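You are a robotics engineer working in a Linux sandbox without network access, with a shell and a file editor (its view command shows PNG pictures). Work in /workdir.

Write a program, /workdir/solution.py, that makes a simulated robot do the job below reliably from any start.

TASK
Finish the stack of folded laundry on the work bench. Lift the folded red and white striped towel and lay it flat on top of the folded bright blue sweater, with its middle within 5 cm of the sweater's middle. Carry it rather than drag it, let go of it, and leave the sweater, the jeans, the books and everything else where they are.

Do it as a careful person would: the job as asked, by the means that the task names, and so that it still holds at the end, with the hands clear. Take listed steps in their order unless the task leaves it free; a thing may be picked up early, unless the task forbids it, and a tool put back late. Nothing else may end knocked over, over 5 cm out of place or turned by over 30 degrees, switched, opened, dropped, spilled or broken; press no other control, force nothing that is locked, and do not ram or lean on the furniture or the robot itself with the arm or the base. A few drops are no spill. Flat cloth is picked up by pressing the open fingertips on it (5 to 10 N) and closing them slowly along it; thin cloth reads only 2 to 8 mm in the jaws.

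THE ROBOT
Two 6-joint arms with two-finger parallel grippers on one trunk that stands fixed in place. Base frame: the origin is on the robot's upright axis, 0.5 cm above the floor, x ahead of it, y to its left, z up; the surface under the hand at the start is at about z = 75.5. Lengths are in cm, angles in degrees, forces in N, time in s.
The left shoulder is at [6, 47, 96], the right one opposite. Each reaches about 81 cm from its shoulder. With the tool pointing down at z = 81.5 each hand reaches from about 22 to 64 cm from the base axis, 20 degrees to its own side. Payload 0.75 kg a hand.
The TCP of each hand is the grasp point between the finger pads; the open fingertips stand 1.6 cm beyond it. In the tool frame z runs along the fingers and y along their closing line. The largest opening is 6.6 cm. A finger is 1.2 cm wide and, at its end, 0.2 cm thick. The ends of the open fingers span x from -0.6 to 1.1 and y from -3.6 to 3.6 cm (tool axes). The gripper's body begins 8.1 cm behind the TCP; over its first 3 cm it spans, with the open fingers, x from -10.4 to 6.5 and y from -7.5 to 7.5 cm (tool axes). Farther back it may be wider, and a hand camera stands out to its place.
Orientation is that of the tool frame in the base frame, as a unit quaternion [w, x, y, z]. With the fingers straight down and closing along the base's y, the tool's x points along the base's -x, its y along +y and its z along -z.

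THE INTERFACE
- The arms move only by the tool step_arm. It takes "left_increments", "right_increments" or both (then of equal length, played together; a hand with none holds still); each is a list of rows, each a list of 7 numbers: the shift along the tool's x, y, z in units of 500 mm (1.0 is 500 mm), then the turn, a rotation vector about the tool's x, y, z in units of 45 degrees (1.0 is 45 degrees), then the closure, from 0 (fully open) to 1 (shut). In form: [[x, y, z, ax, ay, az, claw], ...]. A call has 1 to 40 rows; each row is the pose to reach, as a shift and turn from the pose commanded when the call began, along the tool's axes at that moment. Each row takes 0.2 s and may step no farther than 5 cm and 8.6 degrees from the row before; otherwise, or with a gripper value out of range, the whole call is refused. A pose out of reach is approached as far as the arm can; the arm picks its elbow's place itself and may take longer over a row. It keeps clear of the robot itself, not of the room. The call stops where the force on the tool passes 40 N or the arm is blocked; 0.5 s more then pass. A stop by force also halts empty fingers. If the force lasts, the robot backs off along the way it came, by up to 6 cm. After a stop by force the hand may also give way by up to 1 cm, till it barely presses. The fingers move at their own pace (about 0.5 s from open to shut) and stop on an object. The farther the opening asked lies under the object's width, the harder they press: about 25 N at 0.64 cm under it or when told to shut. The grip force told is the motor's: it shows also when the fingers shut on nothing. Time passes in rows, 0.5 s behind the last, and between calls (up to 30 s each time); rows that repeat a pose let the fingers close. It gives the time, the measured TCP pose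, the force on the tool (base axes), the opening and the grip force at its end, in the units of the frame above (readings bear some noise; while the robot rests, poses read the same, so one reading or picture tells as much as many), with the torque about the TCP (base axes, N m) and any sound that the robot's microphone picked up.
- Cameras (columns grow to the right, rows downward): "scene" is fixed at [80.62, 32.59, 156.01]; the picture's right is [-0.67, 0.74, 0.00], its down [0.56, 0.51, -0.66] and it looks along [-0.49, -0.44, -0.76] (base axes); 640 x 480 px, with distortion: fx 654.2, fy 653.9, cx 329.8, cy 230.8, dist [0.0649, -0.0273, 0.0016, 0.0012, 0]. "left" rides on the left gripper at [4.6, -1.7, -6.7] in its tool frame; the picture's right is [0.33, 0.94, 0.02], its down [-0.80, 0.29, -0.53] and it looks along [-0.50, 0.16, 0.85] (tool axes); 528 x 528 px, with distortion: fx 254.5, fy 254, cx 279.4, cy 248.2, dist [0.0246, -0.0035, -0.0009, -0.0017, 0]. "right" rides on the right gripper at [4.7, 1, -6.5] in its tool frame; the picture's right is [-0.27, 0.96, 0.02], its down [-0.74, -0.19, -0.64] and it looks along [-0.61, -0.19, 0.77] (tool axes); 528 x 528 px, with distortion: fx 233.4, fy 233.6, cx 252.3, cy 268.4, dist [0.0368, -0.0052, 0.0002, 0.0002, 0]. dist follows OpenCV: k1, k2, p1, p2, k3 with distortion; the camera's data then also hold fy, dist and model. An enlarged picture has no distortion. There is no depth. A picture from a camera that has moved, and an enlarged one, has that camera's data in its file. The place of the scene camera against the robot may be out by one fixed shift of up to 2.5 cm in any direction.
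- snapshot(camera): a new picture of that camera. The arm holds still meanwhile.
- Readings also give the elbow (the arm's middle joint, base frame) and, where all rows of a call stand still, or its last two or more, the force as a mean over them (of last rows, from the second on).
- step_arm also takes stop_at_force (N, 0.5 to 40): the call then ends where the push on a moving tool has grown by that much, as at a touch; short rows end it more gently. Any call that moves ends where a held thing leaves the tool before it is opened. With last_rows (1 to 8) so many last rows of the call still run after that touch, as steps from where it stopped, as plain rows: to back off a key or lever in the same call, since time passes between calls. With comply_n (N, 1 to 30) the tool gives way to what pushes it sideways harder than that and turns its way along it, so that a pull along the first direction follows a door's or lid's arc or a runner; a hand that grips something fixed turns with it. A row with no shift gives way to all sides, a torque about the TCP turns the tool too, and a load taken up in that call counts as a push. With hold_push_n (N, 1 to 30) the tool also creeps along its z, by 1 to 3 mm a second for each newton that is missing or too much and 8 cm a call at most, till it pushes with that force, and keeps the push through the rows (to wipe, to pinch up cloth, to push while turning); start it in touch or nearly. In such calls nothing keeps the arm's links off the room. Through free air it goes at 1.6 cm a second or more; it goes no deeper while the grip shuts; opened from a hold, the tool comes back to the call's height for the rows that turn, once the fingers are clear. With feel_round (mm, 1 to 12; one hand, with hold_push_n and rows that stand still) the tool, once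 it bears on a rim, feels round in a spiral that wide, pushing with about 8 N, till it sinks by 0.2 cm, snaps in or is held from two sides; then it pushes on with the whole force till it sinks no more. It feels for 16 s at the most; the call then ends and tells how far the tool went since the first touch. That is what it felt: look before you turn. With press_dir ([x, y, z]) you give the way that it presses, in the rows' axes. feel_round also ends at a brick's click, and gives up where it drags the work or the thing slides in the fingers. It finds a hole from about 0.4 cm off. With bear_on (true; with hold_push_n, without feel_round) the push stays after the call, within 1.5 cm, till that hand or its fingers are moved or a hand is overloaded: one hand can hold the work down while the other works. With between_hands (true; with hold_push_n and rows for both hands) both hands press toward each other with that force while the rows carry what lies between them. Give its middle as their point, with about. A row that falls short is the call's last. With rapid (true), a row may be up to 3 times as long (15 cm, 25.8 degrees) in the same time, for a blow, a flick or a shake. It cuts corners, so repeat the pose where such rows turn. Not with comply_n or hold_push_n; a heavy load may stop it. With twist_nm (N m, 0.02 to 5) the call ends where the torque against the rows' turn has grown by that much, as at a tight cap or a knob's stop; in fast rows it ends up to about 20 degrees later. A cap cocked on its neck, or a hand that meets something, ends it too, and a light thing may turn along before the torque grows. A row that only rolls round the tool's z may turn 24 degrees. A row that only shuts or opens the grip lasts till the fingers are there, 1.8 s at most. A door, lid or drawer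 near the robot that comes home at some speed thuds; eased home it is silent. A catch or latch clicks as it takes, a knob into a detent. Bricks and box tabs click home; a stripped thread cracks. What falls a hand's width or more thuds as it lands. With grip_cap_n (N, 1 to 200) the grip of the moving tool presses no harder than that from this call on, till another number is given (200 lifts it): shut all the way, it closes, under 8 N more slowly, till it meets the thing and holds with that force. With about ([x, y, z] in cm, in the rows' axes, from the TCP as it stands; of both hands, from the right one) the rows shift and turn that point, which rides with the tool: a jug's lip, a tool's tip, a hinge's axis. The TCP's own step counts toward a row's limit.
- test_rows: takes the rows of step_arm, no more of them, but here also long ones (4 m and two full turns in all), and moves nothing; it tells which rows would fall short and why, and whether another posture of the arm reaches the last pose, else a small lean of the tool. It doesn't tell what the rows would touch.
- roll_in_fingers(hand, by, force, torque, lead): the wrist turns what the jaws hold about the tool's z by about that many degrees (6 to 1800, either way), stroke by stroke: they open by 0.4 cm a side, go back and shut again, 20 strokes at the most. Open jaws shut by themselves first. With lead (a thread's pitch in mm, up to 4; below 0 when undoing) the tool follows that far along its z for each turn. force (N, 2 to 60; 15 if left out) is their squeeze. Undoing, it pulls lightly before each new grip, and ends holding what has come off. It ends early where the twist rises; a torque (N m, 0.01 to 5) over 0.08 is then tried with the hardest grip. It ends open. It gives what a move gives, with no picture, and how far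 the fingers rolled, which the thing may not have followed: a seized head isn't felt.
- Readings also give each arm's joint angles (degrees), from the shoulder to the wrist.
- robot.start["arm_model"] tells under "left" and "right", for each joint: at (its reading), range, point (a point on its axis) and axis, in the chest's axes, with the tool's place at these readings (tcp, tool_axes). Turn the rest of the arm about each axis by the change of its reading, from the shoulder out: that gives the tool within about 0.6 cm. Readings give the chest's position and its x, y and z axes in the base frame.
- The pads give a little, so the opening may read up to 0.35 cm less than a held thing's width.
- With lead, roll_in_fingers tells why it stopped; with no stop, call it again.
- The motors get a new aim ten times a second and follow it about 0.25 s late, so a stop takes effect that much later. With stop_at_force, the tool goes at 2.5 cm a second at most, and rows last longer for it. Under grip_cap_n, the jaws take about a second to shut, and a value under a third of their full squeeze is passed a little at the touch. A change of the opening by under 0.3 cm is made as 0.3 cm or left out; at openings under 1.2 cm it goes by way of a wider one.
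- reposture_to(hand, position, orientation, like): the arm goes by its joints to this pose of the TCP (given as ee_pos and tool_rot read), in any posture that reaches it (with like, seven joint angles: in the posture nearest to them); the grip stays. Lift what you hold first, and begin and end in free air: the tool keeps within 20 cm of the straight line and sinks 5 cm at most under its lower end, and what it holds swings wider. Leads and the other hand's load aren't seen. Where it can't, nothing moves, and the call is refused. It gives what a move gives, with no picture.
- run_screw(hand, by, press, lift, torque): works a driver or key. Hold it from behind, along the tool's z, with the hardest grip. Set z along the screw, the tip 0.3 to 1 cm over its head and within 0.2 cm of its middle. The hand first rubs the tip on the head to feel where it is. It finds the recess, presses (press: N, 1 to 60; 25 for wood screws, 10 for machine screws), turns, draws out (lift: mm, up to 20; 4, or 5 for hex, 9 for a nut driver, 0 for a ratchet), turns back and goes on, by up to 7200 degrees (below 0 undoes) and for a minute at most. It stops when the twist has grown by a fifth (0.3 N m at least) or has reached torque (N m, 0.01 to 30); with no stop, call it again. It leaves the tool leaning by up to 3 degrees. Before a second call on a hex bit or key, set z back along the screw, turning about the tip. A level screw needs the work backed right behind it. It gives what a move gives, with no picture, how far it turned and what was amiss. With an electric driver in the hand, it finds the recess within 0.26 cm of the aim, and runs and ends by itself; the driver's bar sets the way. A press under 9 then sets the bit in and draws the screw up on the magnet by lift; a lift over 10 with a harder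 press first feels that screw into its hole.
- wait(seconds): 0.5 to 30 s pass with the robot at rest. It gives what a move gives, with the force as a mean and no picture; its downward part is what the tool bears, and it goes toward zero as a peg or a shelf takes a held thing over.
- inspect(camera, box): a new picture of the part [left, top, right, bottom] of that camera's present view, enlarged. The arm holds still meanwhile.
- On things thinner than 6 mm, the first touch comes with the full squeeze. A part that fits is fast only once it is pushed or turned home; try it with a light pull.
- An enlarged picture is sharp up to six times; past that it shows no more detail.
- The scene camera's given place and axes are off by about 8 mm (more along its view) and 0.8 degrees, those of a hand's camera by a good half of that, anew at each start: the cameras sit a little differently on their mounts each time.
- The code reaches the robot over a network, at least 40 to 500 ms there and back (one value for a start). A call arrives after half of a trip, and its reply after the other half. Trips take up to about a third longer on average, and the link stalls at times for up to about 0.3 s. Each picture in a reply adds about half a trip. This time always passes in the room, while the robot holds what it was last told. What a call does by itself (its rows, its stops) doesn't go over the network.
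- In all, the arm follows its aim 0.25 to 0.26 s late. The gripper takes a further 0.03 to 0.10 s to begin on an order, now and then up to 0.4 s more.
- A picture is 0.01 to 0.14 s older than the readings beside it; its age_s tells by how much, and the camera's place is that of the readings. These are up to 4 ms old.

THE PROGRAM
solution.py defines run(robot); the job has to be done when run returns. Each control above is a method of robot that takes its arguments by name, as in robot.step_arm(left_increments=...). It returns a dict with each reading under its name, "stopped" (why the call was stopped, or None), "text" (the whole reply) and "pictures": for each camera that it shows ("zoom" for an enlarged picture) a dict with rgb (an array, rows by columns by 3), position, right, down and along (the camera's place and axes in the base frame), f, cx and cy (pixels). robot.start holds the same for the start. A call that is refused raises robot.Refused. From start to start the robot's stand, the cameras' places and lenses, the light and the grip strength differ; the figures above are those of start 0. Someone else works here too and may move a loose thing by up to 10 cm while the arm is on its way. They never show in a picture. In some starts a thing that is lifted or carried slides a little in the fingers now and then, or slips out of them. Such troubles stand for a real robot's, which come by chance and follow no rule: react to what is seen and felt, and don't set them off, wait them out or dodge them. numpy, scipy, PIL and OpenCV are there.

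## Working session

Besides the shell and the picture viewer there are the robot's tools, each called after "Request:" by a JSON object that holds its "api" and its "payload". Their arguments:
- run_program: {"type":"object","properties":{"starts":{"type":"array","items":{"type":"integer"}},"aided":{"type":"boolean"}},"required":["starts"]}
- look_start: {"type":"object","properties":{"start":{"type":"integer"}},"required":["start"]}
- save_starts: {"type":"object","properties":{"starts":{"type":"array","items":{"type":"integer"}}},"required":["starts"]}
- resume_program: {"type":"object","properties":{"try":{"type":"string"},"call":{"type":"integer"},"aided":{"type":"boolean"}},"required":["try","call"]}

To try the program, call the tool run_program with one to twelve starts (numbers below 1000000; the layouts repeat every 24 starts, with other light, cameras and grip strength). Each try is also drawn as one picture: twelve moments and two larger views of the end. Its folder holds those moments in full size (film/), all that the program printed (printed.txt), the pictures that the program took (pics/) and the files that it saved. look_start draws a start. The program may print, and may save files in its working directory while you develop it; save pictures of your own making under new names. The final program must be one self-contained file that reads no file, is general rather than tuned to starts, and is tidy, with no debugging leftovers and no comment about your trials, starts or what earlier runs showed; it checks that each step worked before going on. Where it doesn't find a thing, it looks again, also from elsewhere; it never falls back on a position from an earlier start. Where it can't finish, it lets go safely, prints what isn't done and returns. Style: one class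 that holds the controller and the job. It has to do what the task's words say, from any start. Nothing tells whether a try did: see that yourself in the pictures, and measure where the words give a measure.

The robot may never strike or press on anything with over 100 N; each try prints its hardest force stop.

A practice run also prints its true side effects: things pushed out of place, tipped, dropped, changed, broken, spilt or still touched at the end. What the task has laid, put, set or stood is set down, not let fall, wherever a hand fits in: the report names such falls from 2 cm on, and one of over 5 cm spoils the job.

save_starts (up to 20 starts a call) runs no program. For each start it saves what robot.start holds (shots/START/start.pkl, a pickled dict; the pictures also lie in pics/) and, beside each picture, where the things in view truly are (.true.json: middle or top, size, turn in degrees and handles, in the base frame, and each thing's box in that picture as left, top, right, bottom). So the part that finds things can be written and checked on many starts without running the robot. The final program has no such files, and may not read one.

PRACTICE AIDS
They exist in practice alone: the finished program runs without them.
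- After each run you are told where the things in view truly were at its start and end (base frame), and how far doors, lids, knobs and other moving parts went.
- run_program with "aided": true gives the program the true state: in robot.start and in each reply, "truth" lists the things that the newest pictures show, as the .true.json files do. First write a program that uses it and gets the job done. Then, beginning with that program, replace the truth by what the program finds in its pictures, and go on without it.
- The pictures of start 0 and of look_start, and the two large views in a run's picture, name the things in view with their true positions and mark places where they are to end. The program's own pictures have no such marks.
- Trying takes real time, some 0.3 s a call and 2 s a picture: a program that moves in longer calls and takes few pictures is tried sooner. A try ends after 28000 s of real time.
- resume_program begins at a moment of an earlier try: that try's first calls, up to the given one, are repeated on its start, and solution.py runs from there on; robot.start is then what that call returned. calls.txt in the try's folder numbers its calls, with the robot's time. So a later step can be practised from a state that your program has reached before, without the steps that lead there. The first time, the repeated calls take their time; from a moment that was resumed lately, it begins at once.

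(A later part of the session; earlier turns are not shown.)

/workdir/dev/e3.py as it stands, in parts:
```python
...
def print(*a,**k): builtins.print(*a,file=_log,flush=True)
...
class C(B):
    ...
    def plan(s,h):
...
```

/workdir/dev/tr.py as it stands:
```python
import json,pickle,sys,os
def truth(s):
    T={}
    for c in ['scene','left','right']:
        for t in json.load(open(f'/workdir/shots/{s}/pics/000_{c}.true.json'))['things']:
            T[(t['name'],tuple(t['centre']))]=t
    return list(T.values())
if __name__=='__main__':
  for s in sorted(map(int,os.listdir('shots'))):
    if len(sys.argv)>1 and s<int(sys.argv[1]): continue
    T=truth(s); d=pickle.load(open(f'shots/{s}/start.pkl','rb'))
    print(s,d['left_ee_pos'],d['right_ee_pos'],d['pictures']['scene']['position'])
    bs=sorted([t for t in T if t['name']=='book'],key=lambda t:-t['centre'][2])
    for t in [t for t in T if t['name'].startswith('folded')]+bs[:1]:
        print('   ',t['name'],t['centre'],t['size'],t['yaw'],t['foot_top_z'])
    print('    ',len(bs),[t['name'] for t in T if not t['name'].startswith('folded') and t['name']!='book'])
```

Request:
{"api": "run_program", "payload": {"starts": [0,1,2,3,4,5,6,7,8,9,11,12], "aided": true}}

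```text
start 0: the program crashed; ended at 9 s after 7 calls; force stops 0; side effects: none; picture: runs/007_start0/film.png
truly, at the start (base frame, cm): folded tea towel middle [51.7, -17.1, 88.4], turned -6.0 degrees; folded sweater middle [51.4, 11.4, 81.5], turned -92.0 degrees; book middle [51.0, -17.6, 86.0], turned 168.0 degrees; book middle [51.0, -17.6, 83.0], turned -12.0 degrees; folded jeans middle [51.2, 7.4, 77.1], turned -92.0 degrees; book middle [51.0, -17.6, 80.0], turned 168.0 degrees; book middle [51.0, -17.6, 77.0], turned -12.0 degrees; recipe card middle [33.5, -47.7, 75.6], turned -90.0 degrees; cassette middle [59.9, -39.1, 76.0], turned -80.0 degrees; recipe card middle [45.3, -50.2, 75.6], turned -90.0 degrees; rubber stamp middle [70.8, -12.2, 79.4], turned -36.0 degrees
truly, at the end (base frame, cm): folded tea towel middle [51.7, -17.1, 88.4], turned -6.0 degrees; folded sweater middle [51.4, 11.4, 81.5], turned -92.0 degrees; book middle [51.0, -17.6, 86.0], turned 168.0 degrees; folded jeans middle [51.2, 7.4, 77.1], turned -92.0 degrees; book middle [51.0, -17.6, 83.0], turned -12.0 degrees; book middle [51.0, -17.6, 80.0], turned 168.0 degrees; book middle [51.0, -17.6, 77.0], turned -12.0 degrees; rubber stamp middle [70.8, -12.2, 79.4], turned -36.0 degrees; sponge middle [78.7, 14.3, 77.1]; recipe card middle [33.5, -47.7, 75.6], turned -90.0 degrees; cassette middle [59.9, -39.1, 76.0], turned -80.0 degrees; recipe card middle [45.3, -50.2, 75.6], turned -90.0 degrees; ink pad middle [88.7, -4.4, 76.3], turned -111.0 degrees
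Traceback (most recent call last):
  File "solution.py", line 129, in run
    try: job(b)
         ~~~^^^
  File "solution.py", line 138, in job
    _,tip,az,th,off,dep,q=b.plan(h)
                          ~~~~~~^^^
  File "solution.py", line 118, in plan
    k=np.argmax(np.minimum(dep,2.))
ValueError: attempt to get argmax of an empty sequence

start 1: the program crashed; ended at 22 s after 17 calls; force stops 0; side effects: book stored is still touched; tea towel is still touched; picture: runs/007_start1/film.png
truly, at the start (base frame, cm): folded tea towel middle [49.6, -8.6, 88.1], turned 47.0 degrees; folded sweater middle [49.6, 18.5, 81.3], turned -88.0 degrees; folded jeans middle [49.8, 14.5, 76.9], turned -88.0 degrees; bandage roll middle [54.2, -96.5, 89.4], turned -86.0 degrees; crease spray bottle middle [59.2, -90.4, 96.1], turned -102.0 degrees; book middle [50.7, -8.5, 85.8], turned -178.0 degrees; book middle [50.7, -8.5, 82.8], turned 2.0 degrees; eject key middle [63.4, -67.4, 89.8], slid to -0.0 (shut 0.0, open 0.8); sanitiser spray bottle middle [59.6, -97.3, 96.0], turned -108.0 degrees; book middle [50.7, -8.5, 79.8], turned -178.0 degrees; book middle [50.7, -8.5, 76.8], turned 2.0 degrees; recipe card middle [36.2, -42.1, 75.4], turned -73.0 degrees; radio cassette player middle [70.5, -75.1, 98.3], turned -88.0 degrees; anti-static spray can middle [63.1, -101.4, 90.3], turned -67.0 degrees
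truly, at the end (base frame, cm): folded tea towel middle [49.7, -9.9, 88.6], turned 51.0 degrees; folded sweater middle [49.6, 18.5, 81.3], turned -88.0 degrees; book middle [50.7, -9.7, 86.1], turned -173.0 degrees; book middle [50.7, -8.5, 82.8], turned 2.0 degrees; book middle [50.7, -8.5, 79.8], turned -178.0 degrees; book middle [50.7, -8.5, 76.8], turned 2.0 degrees; folded jeans middle [49.8, 14.5, 76.9], turned -88.0 degrees; rubber stamp middle [68.2, -11.0, 79.2], turned -40.0 degrees; fabric mist bottle middle [52.5, -74.8, 118.5], turned -98.0 degrees; cassette middle [56.9, -31.1, 75.8], turned -70.0 degrees; recipe card middle [44.2, -34.6, 75.4], turned -78.0 degrees; bandage roll middle [54.2, -96.5, 89.4], turned -86.0 degrees; crease spray bottle middle [59.2, -90.4, 96.1], turned -102.0 degrees; boxed cassette middle [59.8, -79.3, 117.2], turned -178.0 degrees; eject key middle [63.4, -67.4, 89.8], slid to -0.0 (shut 0.0, open 0.8); disc player play key middle [72.2, -30.1, 79.4], slid to -0.0 (shut 0.0, open 0.2)
truly, parts that move: eject key slides from 0 (shut) to 8 (open) mm: -0 at the start, -0 to -0 on the way, -0 at the end; disc player play key slides from 0 (shut) to 2 (open) mm: -0 at the start, -0 to -0 on the way, -0 at the end
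Traceback (most recent call last):
  File "solution.py", line 129, in run
    try: job(b)
         ~~~^^^
  File "solution.py", line 147, in job
    b.move(h,claw=1,n=8,hold=2,tag='close'); b.snap(h,'close'); b.tt()
                                             ~~~~~~^^^^^^^^^^^
  File "solution.py", line 82, in snap
    o=s.r.snapshot(camera=c); s.upd(o); s.rec.append(dict(tag=tag,cam=c,o=o,T=dict(s.T))); return o['pictures'][c]
                              ~~~~~^^^
  File "solution.py", line 79, in upd
    if p and 'centre' in t and t['name'] in ('book','folded tea towel','folded sweater','folded jeans') and np.linalg.norm(np.subtract(p['centre'],t['centre'])[:2])>.5 and (not getattr(s,'held',0) or 'towel' not in t['name']): print('MOVED',o['t'],t['name'],p['centre'],p['yaw'],t['centre'],t['yaw'],t['tilt'])
                                                                                                                                                                                                                                                 ~^^^^^
KeyError: 't'

start 2: the program crashed; ended at 8 s after 7 calls; force stops 0; side effects: none; picture: runs/007_start2/film.png
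truly, at the start (base frame, cm): folded tea towel middle [50.9, -7.0, 88.2], turned -89.0 degrees; folded sweater middle [50.5, 21.1, 81.3], turned -89.0 degrees; fabric mist bottle middle [51.2, -72.3, 118.5], turned -99.0 degrees; folded jeans middle [50.6, 17.1, 76.9], turned -89.0 degrees; spray trigger middle [57.6, -83.7, 105.9], turned to -0.0 degrees (shut 0.0, open 20.0); spray head middle [57.7, -87.5, 98.7], turned -103.0 degrees; spray head middle [51.0, -73.2, 120.8], turned -99.0 degrees; book middle [50.2, -7.2, 85.9], turned 171.0 degrees; crease spray bottle middle [57.6, -88.0, 96.2], turned -103.0 degrees; bandage roll middle [52.3, -93.9, 89.4], turned -87.0 degrees; book middle [50.2, -7.2, 82.9], turned -9.0 degrees; spray head middle [58.5, -94.1, 98.8], turned -109.0 degrees; spray trigger middle [60.3, -92.8, 105.5], turned to -0.0 degrees (shut 0.0, open 20.0); book middle [50.2, -7.2, 79.9], turned 171.0 degrees; sanitiser spray bottle middle [57.7, -94.9, 96.0], turned -109.0 degrees; book middle [50.2, -7.2, 76.9], turned -9.0 degrees
truly, at the end (base frame, cm): folded tea towel middle [50.9, -7.0, 88.2], turned -89.0 degrees; folded sweater middle [50.5, 21.1, 81.3], turned -89.0 degrees; book middle [50.2, -7.2, 85.9], turned 171.0 degrees; folded jeans middle [50.6, 17.1, 76.9], turned -89.0 degrees; book middle [50.2, -7.2, 82.9], turned -9.0 degrees; book middle [50.2, -7.2, 79.9], turned 171.0 degrees; book middle [50.2, -7.2, 76.9], turned -9.0 degrees; fabric mist bottle middle [51.2, -72.3, 118.5], turned -99.0 degrees; rubber stamp middle [68.7, -6.7, 79.3], turned -40.0 degrees; spray trigger middle [57.6, -83.7, 105.9], turned to -0.0 degrees (shut 0.0, open 20.0); spray head middle [57.7, -87.5, 98.7], turned -103.0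 degrees; boxed cassette middle [58.1, -77.0, 117.2], turned -179.0 degrees; spray head middle [51.0, -73.2, 120.8], turned -99.0 degrees; crease spray bottle middle [57.6, -88.0, 96.2], turned -103.0 degrees; boxed cassette middle [59.9, -76.8, 117.2], turned -179.0 degrees; bandage roll middle [52.3, -93.9, 89.4], turned -87.0 degrees
truly, parts that move: spray trigger turns from 0 (shut) to 20 (open) degrees: -0 at the start, -0 to -0 on the way, -0 at the end; spray trigger turns from 0 (shut) to 20 (open) degrees: -0 at the start, -0 to -0 on the way, -0 at the end; spray trigger turns from 0 (shut) to 20 (open) degrees: -0 at the start, -0 to -0 on the way, -0 at the end
Traceback (most recent call last):
  File "solution.py", line 129, in run
    try: job(b)
         ~~~^^^
  File "solution.py", line 138, in job
    _,tip,az,th,off,dep,q=b.plan(h)
                          ~~~~~~^^^
  File "solution.py", line 118, in plan
    k=np.argmax(np.minimum(dep,2.))
ValueError: attempt to get argmax of an empty sequence

start 3: the program crashed; ended at 11 s after 7 calls; force stops 0; side effects: none; picture: runs/007_start3/film.png
truly, at the start (base frame, cm): folded tea towel middle [46.1, -8.0, 89.7], turned -78.0 degrees; folded sweater middle [45.4, 18.6, 82.9], turned -89.0 degrees; book middle [45.7, -8.4, 87.4], turned -179.0 degrees; book middle [45.7, -8.4, 84.4], turned 1.0 degrees; book middle [45.7, -8.4, 81.4], turned -179.0 degrees; book middle [45.7, -8.4, 78.4], turned 1.0 degrees; recipe card middle [27.7, -37.9, 77.1], turned -90.0 degrees; cassette middle [55.9, -26.0, 77.4], turned -70.0 degrees; folded jeans middle [45.4, 14.6, 78.5], turned -89.0 degrees; recipe card middle [42.8, -37.2, 77.1], turned -126.0 degrees; right bench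 drawer middle [42.7, -15.9, 65.4], slid to 0.0 (shut 0.0, open 32.0); disc player play key middle [66.4, -30.6, 81.0], slid to -0.0 (shut 0.0, open 0.2); disc player skip key middle [66.5, -33.5, 81.0], slid to -0.0 (shut 0.0, open 0.2); disc player open catch middle [69.0, -31.1, 81.7], slid to -0.0 (shut 0.0, open 0.6)
truly, at the end (base frame, cm): folded tea towel middle [46.1, -8.0, 89.7], turned -78.0 degrees; folded sweater middle [45.4, 18.6, 82.9], turned -89.0 degrees; book middle [45.7, -8.4, 87.4], turned -179.0 degrees; folded jeans middle [45.4, 14.6, 78.5], turned -89.0 degrees; book middle [45.7, -8.4, 84.4], turned 1.0 degrees; book middle [45.7, -8.4, 81.4], turned -179.0 degrees; book middle [45.7, -8.4, 78.4], turned 1.0 degrees; recipe card middle [27.7, -37.9, 77.1], turned -90.0 degrees; cassette middle [55.9, -26.0, 77.4], turned -70.0 degrees; recipe card middle [42.8, -37.2, 77.1], turned -126.0 degrees; sponge middle [74.4, 19.4, 78.6]; rubber stamp middle [75.2, -6.5, 80.8], turned -41.0 degrees; ink pad middle [80.5, 6.0, 77.7], turned -89.0 degrees; disc player play key middle [66.4, -30.6, 81.0], slid to -0.0 (shut 0.0, open 0.2); disc player skip key middle [66.5, -33.5, 81.0], slid to -0.0 (shut 0.0, open 0.2); disc player open catch middle [69.0, -31.1, 81.7], slid to -0.0 (shut 0.0, open 0.6)
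truly, parts that move: right bench drawer slides from 0 (shut) to 320 (open) mm: 0 at the start, 0 to 0 on the way, 0 at the end; disc player play key slides from 0 (shut) to 2 (open) mm: -0 at the start, -0 to -0 on the way, -0 at the end; disc player skip key slides from 0 (shut) to 2 (open) mm: -0 at the start, -0 to -0 on the way, -0 at the end; disc player open catch slides from 0 (shut) to 6 (open) mm: -0 at the start, -0 to -0 on the way, -0 at the end
Traceback (most recent call last):
  File "solution.py", line 129, in run
    try: job(b)
         ~~~^^^
  File "solution.py", line 138, in job
    _,tip,az,th,off,dep,q=b.plan(h)
                          ~~~~~~^^^
  File "solution.py", line 118, in plan
    k=np.argmax(np.minimum(dep,2.))
ValueError: attempt to get argmax of an empty sequence

start 4: the program crashed; ended at 25 s after 19 calls; force stops 0; side effects: tea towel is still touched; picture: runs/007_start4/film.png
truly, at the start (base frame, cm): folded tea towel middle [44.3, -12.3, 89.1], turned -96.0 degrees; folded sweater middle [42.8, 15.8, 82.3], turned -90.0 degrees; book middle [42.9, -12.3, 86.8], turned 9.0 degrees; book middle [42.9, -12.3, 83.8], turned 9.0 degrees; book middle [42.9, -12.3, 80.8], turned -171.0 degrees; folded jeans middle [42.8, 11.8, 77.9], turned -90.0 degrees; book middle [42.9, -12.3, 77.8], turned 9.0 degrees; cassette middle [50.7, -32.4, 76.8], turned -158.0 degrees; recipe card middle [28.2, -41.2, 76.4], turned -92.0 degrees; recipe card middle [38.9, -44.3, 76.4], turned -103.0 degrees; disc player play key middle [63.3, -33.7, 80.4], slid to -0.0 (shut 0.0, open 0.2); sponge middle [68.5, 16.1, 78.0]; disc player skip key middle [63.3, -36.6, 80.4], slid to -0.0 (shut 0.0, open 0.2); disc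 player open catch middle [65.8, -34.2, 81.0], slid to -0.0 (shut 0.0, open 0.6)
truly, at the end (base frame, cm): folded tea towel middle [44.6, -13.3, 89.8], turned -94.0 degrees; folded sweater middle [42.8, 15.8, 82.3], turned -90.0 degrees; book middle [43.0, -12.8, 86.8], turned 10.0 degrees; book middle [42.9, -12.3, 83.8], turned 9.0 degrees; book middle [42.9, -12.3, 80.8], turned -171.0 degrees; book middle [42.9, -12.3, 77.8], turned 9.0 degrees; folded jeans middle [42.8, 11.8, 77.9], turned -90.0 degrees; cassette middle [50.7, -32.4, 76.8], turned -158.0 degrees; rubber stamp middle [71.3, -9.8, 80.2], turned -93.0 degrees; recipe card middle [28.2, -41.2, 76.4], turned -92.0 degrees; ink pad middle [75.1, 2.9, 77.1], turned -102.0 degrees; disc player play key middle [63.3, -33.7, 80.4], slid to -0.0 (shut 0.0, open 0.2); sponge middle [68.5, 16.1, 78.0]; disc player open catch middle [65.8, -34.2, 81.0], slid to -0.0 (shut 0.0, open 0.6); disc player skip key middle [63.3, -36.6, 80.4], slid to -0.0 (shut 0.0, open 0.2); recipe card middle [38.9, -44.3, 76.4], turned -103.0 degrees
truly, parts that move: disc player play key slides from 0 (shut) to 2 (open) mm: -0 at the start, -0 to -0 on the way, -0 at the end; disc player skip key slides from 0 (shut) to 2 (open) mm: -0 at the start, -0 to -0 on the way, -0 at the end; disc player open catch slides from 0 (shut) to 6 (open) mm: -0 at the start, -0 to -0 on the way, -0 at the end
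Traceback (most recent call last):
  File "solution.py", line 129, in run
    try: job(b)
         ~~~^^^
  File "solution.py", line 147, in job
    b.move(h,claw=1,n=8,hold=2,tag='close'); b.snap(h,'close'); b.tt()
                                             ~~~~~~^^^^^^^^^^^
  File "solution.py", line 82, in snap
    o=s.r.snapshot(camera=c); s.upd(o); s.rec.append(dict(tag=tag,cam=c,o=o,T=dict(s.T))); return o['pictures'][c]
                              ~~~~~^^^
  File "solution.py", line 79, in upd
    if p and 'centre' in t and t['name'] in ('book','folded tea towel','folded sweater','folded jeans') and np.linalg.norm(np.subtract(p['centre'],t['centre'])[:2])>.5 and (not getattr(s,'held',0) or 'towel' not in t['name']): print('MOVED',o['t'],t['name'],p['centre'],p['yaw'],t['centre'],t['yaw'],t['tilt'])
                                                                                                                                                                                                                                                 ~^^^^^
KeyError: 't'

start 5: the program crashed; ended at 10 s after 7 calls; force stops 0; side effects: none; picture: runs/007_start5/film.png
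truly, at the start (base frame, cm): folded tea towel middle [50.3, -1.4, 89.7], turned -97.0 degrees; folded sweater middle [48.5, 26.0, 82.8], turned -86.0 degrees; book middle [50.2, -2.9, 87.4], turned 174.0 degrees; book middle [50.2, -2.9, 84.4], turned -6.0 degrees; book middle [50.2, -2.9, 81.4], turned 174.0 degrees; book middle [50.2, -2.9, 78.4], turned -6.0 degrees; cassette middle [55.4, -23.0, 77.3], turned -53.0 degrees; recipe card middle [38.1, -35.3, 77.0], turned -93.0 degrees; right bench drawer middle [47.6, -8.7, 65.4], slid to 0.0 (shut 0.0, open 32.0); folded jeans middle [48.7, 22.0, 78.4], turned -86.0 degrees; recipe card middle [47.7, -35.5, 77.0], turned -96.0 degrees
truly, at the end (base frame, cm): folded tea towel middle [50.3, -1.4, 89.7], turned -97.0 degrees; folded sweater middle [48.5, 26.0, 82.8], turned -86.0 degrees; folded jeans middle [48.7, 22.0, 78.4], turned -86.0 degrees; book middle [50.2, -2.9, 87.4], turned 174.0 degrees; book middle [50.2, -2.9, 84.4], turned -6.0 degrees; book middle [50.2, -2.9, 81.4], turned 174.0 degrees; book middle [50.2, -2.9, 78.4], turned -6.0 degrees; rubber stamp middle [72.4, 5.6, 80.8], turned -33.0 degrees; cassette middle [55.4, -23.0, 77.3], turned -53.0 degrees; sponge middle [77.3, 26.4, 78.5]; recipe card middle [38.1, -35.3, 77.0], turned -93.0 degrees; right bench drawer middle [47.6, -8.7, 65.4], slid to 0.0 (shut 0.0, open 32.0); recipe card middle [47.7, -35.5, 77.0], turned -96.0 degrees; ink pad middle [86.6, 13.2, 77.7], turned -92.0 degrees
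truly, parts that move: right bench drawer slides from 0 (shut) to 320 (open) mm: 0 at the start, 0 to 0 on the way, 0 at the end
Traceback (most recent call last):
  File "solution.py", line 129, in run
    try: job(b)
         ~~~^^^
  File "solution.py", line 138, in job
    _,tip,az,th,off,dep,q=b.plan(h)
                          ~~~~~~^^^
  File "solution.py", line 118, in plan
    k=np.argmax(np.minimum(dep,2.))
ValueError: attempt to get argmax of an empty sequence

start 6: the program crashed; ended at 9 s after 7 calls; force stops 0; side effects: none; picture: runs/007_start6/film.png
truly, at the start (base frame, cm): folded tea towel middle [50.9, 8.1, 88.9], turned 2.0 degrees; folded sweater middle [48.5, 37.8, 82.0], turned -85.0 degrees; book middle [51.2, 9.1, 86.6], turned -167.0 degrees; book middle [51.2, 9.1, 83.6], turned 13.0 degrees; book middle [51.2, 9.1, 80.6], turned -167.0 degrees; folded jeans middle [48.9, 33.8, 77.6], turned -85.0 degrees; book middle [51.2, 9.1, 77.6], turned 13.0 degrees; recipe card middle [47.1, -15.1, 76.2], turned -91.0 degrees; recipe card middle [39.3, -23.4, 76.2], turned -42.0 degrees; cassette middle [60.6, -8.5, 76.5], turned -86.0 degrees; right bench drawer middle [48.4, 3.1, 64.6], slid to 0.0 (shut 0.0, open 32.0); cassette middle [60.9, -25.4, 76.5], turned -77.0 degrees; sponge middle [76.6, 37.8, 77.7]; disc player play key middle [73.1, -9.8, 80.1], slid to -0.0 (shut 0.0, open 0.2); disc player skip key middle [73.4, -12.7, 80.1], slid to -0.0 (shut 0.0, open 0.2)
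truly, at the end (base frame, cm): folded tea towel middle [50.9, 8.1, 88.9], turned 2.0 degrees; folded sweater middle [48.5, 37.8, 82.0], turned -85.0 degrees; book middle [51.2, 9.1, 86.6], turned -167.0 degrees; book middle [51.2, 9.1, 83.6], turned 13.0 degrees; folded jeans middle [48.9, 33.8, 77.6], turned -85.0 degrees; book middle [51.2, 9.1, 80.6], turned -167.0 degrees; book middle [51.2, 9.1, 77.6], turned 13.0 degrees; recipe card middle [47.1, -15.1, 76.2], turned -91.0 degrees; recipe card middle [39.3, -23.4, 76.2], turned -42.0 degrees; ink pad middle [80.1, 25.4, 76.9], turned -69.0 degrees; cassette middle [60.6, -8.5, 76.5], turned -86.0 degrees; sponge middle [76.6, 37.8, 77.7]; rubber stamp middle [79.9, 12.1, 80.0], turned -134.0 degrees; right bench drawer middle [48.4, 3.1, 64.6], slid to 0.0 (shut 0.0, open 32.0); cassette middle [60.9, -25.4, 76.5], turned -77.0 degrees; disc player play key middle [73.1, -9.8, 80.1], slid to -0.0 (shut 0.0, open 0.2)
truly, parts that move: right bench drawer slides from 0 (shut) to 320 (open) mm: 0 at the start, 0 to 0 on the way, 0 at the end; disc player play key slides from 0 (shut) to 2 (open) mm: -0 at the start, -0 to -0 on the way, -0 at the end; disc player skip key slides from 0 (shut) to 2 (open) mm: -0 at the start, -0 to -0 on the way, -0 at the end
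Traceback (most recent call last):
  File "solution.py", line 129, in run
    try: job(b)
         ~~~^^^
  File "solution.py", line 138, in job
    _,tip,az,th,off,dep,q=b.plan(h)
                          ~~~~~~^^^
  File "solution.py", line 118, in plan
    k=np.argmax(np.minimum(dep,2.))
ValueError: attempt to get argmax of an empty sequence

start 7: the program crashed; ended at 8 s after 7 calls; force stops 0; side effects: none; picture: runs/007_start7/film.png
truly, at the start (base frame, cm): folded tea towel middle [54.7, -22.9, 89.6], turned 119.0 degrees; folded sweater middle [50.8, 5.9, 82.8], turned -84.0 degrees; folded jeans middle [51.2, 2.0, 78.4], turned -84.0 degrees; recipe card middle [40.2, -56.4, 76.9], turned -89.0 degrees; book middle [53.9, -23.3, 87.3], turned -173.0 degrees; book middle [53.9, -23.3, 84.3], turned 7.0 degrees; left bench drawer middle [45.2, 32.0, 65.3], slid to 0.0 (shut 0.0, open 32.0); book middle [53.9, -23.3, 81.3], turned -173.0 degrees; book middle [53.9, -23.3, 78.3], turned 7.0 degrees
truly, at the end (base frame, cm): folded tea towel middle [54.7, -22.9, 89.6], turned 119.0 degrees; folded sweater middle [50.8, 5.9, 82.8], turned -84.0 degrees; book middle [53.9, -23.3, 87.3], turned -173.0 degrees; folded jeans middle [51.2, 2.0, 78.4], turned -84.0 degrees; book middle [53.9, -23.3, 84.3], turned 7.0 degrees; book middle [53.9, -23.3, 81.3], turned -173.0 degrees; book middle [53.9, -23.3, 78.3], turned 7.0 degrees; rubber stamp middle [76.5, -22.8, 80.7], turned -131.0 degrees; fabric mist bottle middle [59.0, -87.1, 120.0], turned -94.0 degrees; right bench drawer middle [51.2, -28.7, 65.3], slid to 0.0 (shut 0.0, open 32.0); sponge middle [80.9, 6.8, 78.4]; recipe card middle [40.2, -56.4, 76.9], turned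 -89.0 degrees; cassette middle [61.7, -39.9, 77.3], turned -101.0 degrees; boxed cassette middle [66.2, -91.2, 118.7], turned -174.0 degrees; recipe card middle [47.7, -46.7, 76.9], turned -64.0 degrees; ink pad middle [91.2, -7.4, 77.6], turned -85.0 degrees
truly, parts that move: left bench drawer slides from 0 (shut) to 320 (open) mm: 0 at the start, 0 to 0 on the way, 0 at the end; right bench drawer slides from 0 (shut) to 320 (open) mm: 0 at the start, 0 to 0 on the way, 0 at the end
Traceback (most recent call last):
  File "solution.py", line 129, in run
    try: job(b)
         ~~~^^^
  File "solution.py", line 138, in job
    _,tip,az,th,off,dep,q=b.plan(h)
                          ~~~~~~^^^
  File "solution.py", line 118, in plan
    k=np.argmax(np.minimum(dep,2.))
ValueError: attempt to get argmax of an empty sequence

start 8: the program ran to its end; ended at 49 s after 34 calls; force stops 0; side effects: none; picture: runs/007_start8/film.png
truly, at the start (base frame, cm): folded tea towel middle [50.5, -20.0, 89.7], turned -90.0 degrees; folded sweater middle [49.5, 9.0, 82.8], turned -84.0 degrees; folded jeans middle [49.9, 5.0, 78.3], turned -84.0 degrees; book middle [50.5, -20.0, 87.3], turned -180.0 degrees; recipe card middle [40.7, -52.8, 76.9], turned -64.0 degrees; book middle [50.5, -20.0, 84.3], turned 0.0 degrees; book middle [50.5, -20.0, 81.3], turned -180.0 degrees; book middle [50.5, -20.0, 78.3], turned 0.0 degrees; left bench drawer middle [43.5, 35.0, 65.3], slid to 0.0 (shut 0.0, open 32.0); recipe card middle [48.8, -48.1, 76.9], turned -58.0 degrees
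truly, at the end (base frame, cm): folded tea towel middle [48.9, 8.7, 86.5], turned -98.0 degrees; folded sweater middle [49.5, 9.0, 82.8], turned -84.0 degrees; folded jeans middle [49.9, 5.0, 78.3], turned -84.0 degrees; recipe card middle [40.7, -52.8, 76.9], turned -64.0 degrees; book middle [50.5, -20.0, 87.3], turned -180.0 degrees; recipe card middle [48.8, -48.1, 76.9], turned -58.0 degrees; book middle [50.5, -20.0, 84.3], turned 0.0 degrees
truly, parts that move: left bench drawer slides from 0 (shut) to 320 (open) mm: 0 at the start, 0 to 0 on the way, 0 at the end; right bench drawer slides from 0 (shut) to 320 (open) mm: 0 at the start, 0 to 0 on the way, 0 at the end; disc player play key slides from 0 (shut) to 2 (open) mm: -0 at the start, -0 to -0 on the way, -0 at the end; disc player open catch slides from 0 (shut) to 6 (open) mm: -0 at the start, -0 to -0 on the way, -0 at the end; disc player skip key slides from 0 (shut) to 2 (open) mm: -0 at the start, -0 to -0 on the way, -0 at the end

start 9: the program crashed; ended at 10 s after 7 calls; force stops 0; side effects: none; picture: runs/007_start9/film.png
truly, at the start (base frame, cm): folded tea towel middle [44.4, -11.5, 88.0], turned -154.0 degrees; folded sweater middle [44.4, 18.5, 81.2], turned -87.0 degrees; book middle [45.4, -10.6, 85.7], turned -164.0 degrees; book middle [45.4, -10.6, 82.7], turned 16.0 degrees; book middle [45.4, -10.6, 79.7], turned -164.0 degrees; book middle [45.4, -10.6, 76.7], turned 16.0 degrees; folded jeans middle [44.6, 14.5, 76.8], turned -87.0 degrees; recipe card middle [42.2, -36.0, 75.3], turned -130.0 degrees; cassette middle [55.3, -28.7, 75.7], turned -147.0 degrees; rubber stamp middle [63.3, -5.0, 79.1], turned -42.0 degrees; recipe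 card middle [30.2, -43.1, 75.3], turned -81.0 degrees; disc player play key middle [67.1, -30.1, 79.3], slid to -0.0 (shut 0.0, open 0.2)
truly, at the end (base frame, cm): folded tea towel middle [44.4, -11.5, 88.0], turned -154.0 degrees; folded sweater middle [44.4, 18.5, 81.2], turned -87.0 degrees; book middle [45.4, -10.6, 85.7], turned -164.0 degrees; book middle [45.4, -10.6, 82.7], turned 16.0 degrees; folded jeans middle [44.6, 14.5, 76.8], turned -87.0 degrees; book middle [45.4, -10.6, 79.7], turned -164.0 degrees; book middle [45.4, -10.6, 76.7], turned 16.0 degrees; rubber stamp middle [63.3, -5.0, 79.1], turned -42.0 degrees; sponge middle [71.2, 16.9, 76.8]; recipe card middle [42.2, -36.0, 75.3], turned -130.0 degrees; cassette middle [55.3, -28.7, 75.7], turned -147.0 degrees; ink pad middle [77.5, 3.0, 76.0], turned -99.0 degrees; recipe card middle [30.2, -43.1, 75.3], turned -81.0 degrees; disc player play key middle [67.1, -30.1, 79.3], slid to -0.0 (shut 0.0, open 0.2)
truly, parts that move: disc player play key slides from 0 (shut) to 2 (open) mm: -0 at the start, -0 to -0 on the way, -0 at the end
Traceback (most recent call last):
  File "solution.py", line 129, in run
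    try: job(b)
         ~~~^^^
  File "solution.py", line 138, in job
    _,tip,az,th,off,dep,q=b.plan(h)
                          ~~~~~~^^^
  File "solution.py", line 118, in plan
    k=np.argmax(np.minimum(dep,2.))
ValueError: attempt to get argmax of an empty sequence

start 11: the program crashed; ended at 10 s after 7 calls; force stops 0; side effects: none; picture: runs/007_start11/film.png
truly, at the start (base frame, cm): folded tea towel middle [46.4, -19.7, 87.8], turned 173.0 degrees; folded sweater middle [50.8, 8.5, 81.0], turned -96.0 degrees; book middle [47.1, -20.7, 85.5], turned 173.0 degrees; book middle [47.1, -20.7, 82.5], turned -7.0 degrees; book middle [47.1, -20.7, 79.5], turned 173.0 degrees; book middle [47.1, -20.7, 76.5], turned -7.0 degrees; folded jeans middle [50.4, 4.5, 76.6], turned -96.0 degrees; recipe card middle [30.4, -46.2, 75.2], turned -99.0 degrees; recipe card middle [40.4, -46.9, 75.2], turned -113.0 degrees
truly, at the end (base frame, cm): folded tea towel middle [46.4, -19.7, 87.8], turned 173.0 degrees; folded sweater middle [50.8, 8.5, 81.0], turned -96.0 degrees; book middle [47.1, -20.7, 85.5], turned 173.0 degrees; folded jeans middle [50.4, 4.5, 76.6], turned -96.0 degrees; book middle [47.1, -20.7, 82.5], turned -7.0 degrees; book middle [47.1, -20.7, 79.5], turned 173.0 degrees; book middle [47.1, -20.7, 76.5], turned -7.0 degrees; rubber stamp middle [68.5, -17.7, 78.9], turned -104.0 degrees; right bench drawer middle [44.2, -25.5, 63.5], slid to 0.0 (shut 0.0, open 32.0); sponge middle [78.9, 3.1, 76.7]; ink pad middle [83.3, -10.4, 75.8], turned -61.0 degrees; cassette middle [55.7, -41.2, 75.5], turned -112.0 degrees; recipe card middle [30.4, -46.2, 75.2], turned -99.0 degrees; recipe card middle [40.4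, -46.9, 75.2], turned -113.0 degrees
truly, parts that move: right bench drawer slides from 0 (shut) to 320 (open) mm: 0 at the start, 0 to 0 on the way, 0 at the end
Traceback (most recent call last):
  File "solution.py", line 129, in run
    try: job(b)
         ~~~^^^
  File "solution.py", line 138, in job
    _,tip,az,th,off,dep,q=b.plan(h)
                          ~~~~~~^^^
  File "solution.py", line 118, in plan
    k=np.argmax(np.minimum(dep,2.))
ValueError: attempt to get argmax of an empty sequence

start 12: the program crashed; ended at 9 s after 7 calls; force stops 0; side effects: none; picture: runs/007_start12/film.png
truly, at the start (base frame, cm): folded tea towel middle [63.3, 62.2, 88.9], turned -49.0 degrees; folded sweater middle [41.5, 80.1, 82.1], turned -40.0 degrees
truly, at the end (base frame, cm): folded tea towel middle [63.3, 62.2, 88.9], turned -49.0 degrees; folded sweater middle [41.5, 80.1, 82.1], turned -40.0 degrees; book middle [62.8, 62.2, 86.6], turned -128.0 degrees; book middle [62.8, 62.2, 83.6], turned 52.0 degrees; folded jeans middle [44.5, 77.5, 77.7], turned -40.0 degrees; book middle [62.8, 62.2, 80.6], turned -128.0 degrees; book middle [62.8, 62.2, 77.6], turned 52.0 degrees; rubber stamp middle [78.1, 76.8, 80.0], turned -45.0 degrees; sponge middle [59.6, 99.8, 77.7]; cassette middle [80.7, 49.8, 76.5], turned -100.0 degrees; ink pad middle [77.4, 98.9, 76.9], turned -76.0 degrees; pen middle [66.4, 108.4, 82.1], turned -70.0 degrees
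Traceback (most recent call last):
  File "solution.py", line 129, in run
    try: job(b)
         ~~~^^^
  File "solution.py", line 138, in job
    _,tip,az,th,off,dep,q=b.plan(h)
                          ~~~~~~^^^
  File "solution.py", line 118, in plan
    k=np.argmax(np.minimum(dep,2.))
ValueError: attempt to get argmax of an empty sequence
```

```bash
cd /workdir; sed -i "s/k=np.argmin(free)-1/k=np.argmin(np.r_[True,free[1:],False])-1/; s/print('MOVED',o\['t'\]/print('MOVED',s.last['t']/" dev/e3.py; cat dev/base.py dev/e3.py > solution.py; cut -c1-175 runs/007_start8/log.txt | tail -32; cd dev; cp ../solution.py s3.py; python - <<'E'
import s3,pickle,sys
from tr import truth
class R: pass
for s in range(24):
    r=R(); r.start=pickle.load(open(f'../shots/{s}/start.pkl','rb')); r.start['truth']=truth(s)
    b=s3.C(r)
    if 'book' in b.T: print(s,[round(x,2) if isinstance(x,float) else x for x in map(lambda v: float(v) if not hasattr(v,'__len__') else v.round().astype(int).tolist(),b.plan('left'))])
E
```

```text
over       t=1.9 l pos [ 39.36  12.28 113.77] err [ 0.19 -0.26 -1.22] rerr [ 1.27  1.2  -0.71] F [-2.1, 0.6, -11.1] w 6.6 g 0.0 q [43.4, 15.6, 0.0, 56.1, 6.8, 91.3, 70.9] 
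A          t=5.5 l pos [ 37.3  -11.1  105.47] err [-0.12  0.34  0.21] rerr [ 0.32 -0.1   0.31] F [-8.5, 20.3, -5.1] w 6.6 g 0.1 q [65.9, 33.1, 0.0, 56.0, -20.1, 44.4, 116.4] 
B          t=9.8 l pos [48.49 -3.81 97.06] err [ 0.23 -0.16  0.77] rerr [-0.1  -0.35  0.13] F [-3.8, 2.6, 3.0] w 6.6 g 0.0 q [37.0, 44.7, 0.0, 60.2, 69.9, 53.1, -0.7] 
PLAN (np.float64(-0.04638799503362364), array([ 48.69, -13.24,  87.93]), -75, 22, np.float64(0.0), np.float64(1.033227788914986), array([-48.05,  55.16,  52.64, -76.09,  25.65
pre1       t=12.3 l pos [46.49 -4.29 94.76] err [ 0.2   0.02 -1.83] rerr [ 0.89  1.13 -0.15] F [15.7, -13.3, -7.7] w 6.6 g 0.1 q [43.0, 36.4, 0.0, 81.4, 91.5, 29.7, -14.8] 
pre2       t=15.3 l pos [47.44 -8.91 92.39] err [-0.15  0.23  0.3 ] rerr [-0.07  0.14  0.01] F [-14.6, 16.8, 4.6] w 6.6 g 0.0 q [46.0, 45.8, 0.0, 69.4, 90.8, 26.7, -12.5] 
settle     t=16.6 l pos [47.58 -9.04 91.72] err [-0.13  0.28  0.27] rerr [0.17 0.23 0.1 ] F [-13.2, 15.2, 5.3] w 6.6 g 0.1 q [46.1, 46.8, 0.0, 68.7, 91.0, 26.7, -12.7] 
in         t=19.8 l pos [ 48.65 -12.97  91.82] err [-0.09  0.21  0.37] rerr [0.02 0.15 0.01] F [-16.5, 20.0, 5.4] w 6.6 g 0.0 q [48.0, 55.1, 0.0, 52.2, 74.8, 26.0, 5.9] 
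   TOWEL  {'centre': [50.5, -20.0, 89.7], 'size': [15.9, 16.5, 1.7], 'yaw': -90.0, 'tilt': 0, 'foot_top_z': [88.8, 90.5]}
close      t=24.0 l pos [ 48.77 -13.07  91.89] err [0.03 0.11 0.44] rerr [ 0.09 -0.32 -0.08] F [-11.5, 14.5, 5.9] w 1.12 g 30.3 q [48.0, 55.4, 0.0, 51.7, 74.7, 26.0, 5.8] 
   TOWEL  {'centre': [50.8, -20.9, 90.9], 'size': [15.9, 16.5, 1.7], 'yaw': -90.0, 'tilt': 5, 'foot_top_z': [89.0, 92.8]}
lift       t=26.6 l pos [ 48.48 -12.7   92.34] err [-0.01 -0.18 -2.96] rerr [ 1.92  1.56 -0.03] F [17.9, -22.5, -11.2] w 1.09 g 29.8 q [47.4, 54.6, 0.0, 58.8, 107.8, 28.7, -25
   TOWEL  {'centre': [50.6, -20.5, 91.8], 'size': [15.9, 16.5, 1.7], 'yaw': -90.0, 'tilt': 3, 'foot_top_z': [90.4, 93.2]}
rel [-0.04 -1.19  8.01]
carry      t=29.8 l pos [48.69  2.03 93.32] err [ 0.14 -0.24 -1.98] rerr [1.03 1.52 0.3 ] F [16.2, -12.9, -9.3] w 1.05 g 28.7 q [33.3, 38.3, 0.0, 90.1, 110.8, 49.2, -40.3] 
   TOWEL  {'centre': [50.0, -5.9, 92.4], 'size': [15.9, 16.5, 1.7], 'yaw': -94.0, 'tilt': 4, 'foot_top_z': [90.7, 94.1]}
carry      t=32.8 l pos [48.75 16.82 94.04] err [ 0.14 -0.23 -1.26] rerr [0.32 1.52 0.07] F [16.7, -6.2, -10.0] w 1.05 g 29.2 q [14.6, 31.2, 0.0, 103.0, 96.7, 68.1, -42.1] 
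   TOWEL  {'centre': [49.3, 8.8, 93.4], 'size': [15.9, 16.5, 1.7], 'yaw': -99.0, 'tilt': 4, 'foot_top_z': [91.9, 94.9]}
lower      t=36.0 l pos [48.57 16.97 90.8 ] err [-0.05 -0.02  0.73] rerr [-1.    0.04 -0.11] F [-1.5, 1.8, 4.4] w 1.05 g 29.4 q [14.7, 34.1, 0.0, 103.6, 96.4, 66.6, -46.6] 
   TOWEL  {'centre': [49.1, 8.9, 89.4], 'size': [15.9, 16.5, 1.7], 'yaw': -99.0, 'tilt': 5, 'foot_top_z': [87.5, 91.2]}
open       t=38.4 l pos [48.26 16.61 89.16] err [-0.41  0.11 -1.63] rerr [-0.32  2.21 -0.03] F [-2.4, 1.5, -9.2] w 2.99 g 0.5 q [16.4, 32.9, 0.0, 102.5, 88.6, 59.9, -38.4] 
open       t=40.5 l pos [48.36 15.92 88.29] err [-0.39  0.22 -1.37] rerr [-0.31  2.03  0.29] F [-3.8, 4.6, -5.6] w 4.01 g 0.0 q [20.0, 30.4, 0.0, 98.5, 71.7, 50.7, -21.8] 
   TOWEL  {'centre': [48.9, 8.7, 86.6], 'size': [15.9, 16.5, 1.7], 'yaw': -98.0, 'tilt': 1, 'foot_top_z': [85.6, 87.7]}
out        t=43.3 l pos [48.28 20.43 90.05] err [ 0.05 -0.25 -1.11] rerr [-0.29  1.62  0.5 ] F [16.7, -5.7, -7.2] w 4.01 g 0.0 q [14.4, 26.1, 0.0, 102.1, 69.1, 54.8, -23.1] 
   TOWEL  {'centre': [48.9, 8.7, 86.5], 'size': [15.9, 16.5, 1.7], 'yaw': -98.0, 'tilt': 0, 'foot_top_z': [85.6, 87.4]}
up         t=45.3 l pos [47.87 22.61 97.52] err [-0.15 -0.06 -1.64] rerr [-0.21  2.09  0.14] F [-1.0, -1.5, -10.1] w 6.6 g 0.1 q [11.5, 17.5, 0.0, 99.4, 61.4, 62.3, -11.9] 
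end        t=48.2 l pos [ 39.38  12.18 113.55] err [ 0.21 -0.36 -1.44] rerr [ 0.93  1.58 -0.09] F [0.5, 0.8, -10.2] w 6.6 g 0.1 q [43.3, 15.5, 0.0, 56.7, 7.1, 90.7, 71.4] 
   TOWEL  {'centre': [48.9, 8.7, 86.5], 'size': [15.9, 16.5, 1.7], 'yaw': -98.0, 'tilt': 0, 'foot_top_z': [85.6, 87.4]}
{'name': 'folded sweater', 'centre': [49.5, 9.0, 82.8], 'size': [29.1, 36.1, 5.7], 'yaw': -84.0, 'tilt': 0, 'foot_top_z': [79.7, 85.8]}
0 [0.45, [51, -11, 86], -75.0, 22.0, 1.0, 1.66, [-44, 56, 55, -81, 28, 3]]
1 [0.67, [48, -2, 86], -75.0, 22.0, 0.5, 2.06, [-39, 41, 85, -105, 34, 33]]
2 [0.31, [54, -1, 86], -90.0, 22.0, 3.0, 1.69, [-31, 55, 55, -77, 54, 11]]
3 [0.68, [47, -2, 88], -85.0, 22.0, 1.0, 2.09, [-38, 40, 83, -92, 43, 25]]
4 [0.36, [40, -6, 87], -75.0, 22.0, -3.0, 1.79, [-51, 35, 94, -123, 27, 45]]
5 [0.69, [49, 5, 88], -75.0, 22.0, 0.0, 2.09, [-32, 34, 96, -103, 40, 35]]
6 [0.5, [45, 15, 87], -55.0, 22.0, -1.5, 1.79, [-32, 19, 126, -142, 37, 68]]
7 [-1.21, [53, -17, 88], -65.0, 15.0, 1.0, 0.99, [-50, 67, 33, -70, 16, -17]]
8 [-0.05, [49, -13, 88], -75.0, 22.0, 0.0, 1.03, [-48, 55, 53, -76, 26, -5]]
9 [0.01, [47, -3, 86], -85.0, 22.0, 3.0, 1.24, [-39, 44, 79, -93, 42, 25]]
10 [0.7, [46, 2, 86], -75.0, 22.0, 0.0, 2.1, [-37, 35, 97, -110, 37, 40]]
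11 [0.69, [45, -13, 86], -80.0, 22.0, 0.0, 2.07, [-49, 53, 61, -88, 28, 11]]
13 [-0.24, [46, -4, 87], -90.0, 22.0, -0.5, 0.8, [-38, 44, 76, -87, 47, 21]]
14 [0.68, [53, 1, 87], -80.0, 22.0, 0.0, 2.08, [-32, 45, 74, -88, 43, 19]]
15 [0.69, [50, -1, 87], -75.0, 22.0, 0.0, 2.09, [-37, 40, 83, -99, 35, 27]]
16 [-0.31, [46, -1, 88], -90.0, 22.0, -3.0, 0.9, [-37, 41, 81, -88, 48, 24]]
17 [0.7, [45, 0, 86], -80.0, 22.0, 0.0, 2.09, [-38, 37, 92, -104, 39, 36]]
18 [0.69, [49, -2, 87], -90.0, 22.0, 0.0, 2.09, [-35, 47, 71, -84, 49, 18]]
19 [0.7, [43, -3, 87], -90.0, 22.0, 0.0, 2.09, [-40, 39, 86, -93, 46, 28]]
20 [0.68, [49, 1, 87], -95.0, 22.0, -0.5, 2.08, [-32, 47, 71, -81, 57, 20]]
22 [0.66, [47, -2, 86], -75.0, 22.0, -0.5, 2.04, [-41, 39, 88, -108, 33, 36]]
23 [-0.87, [48, -2, 88], -80.0, 22.0, 4.5, 0.64, [-38, 40, 82, -95, 38, 24]]
```

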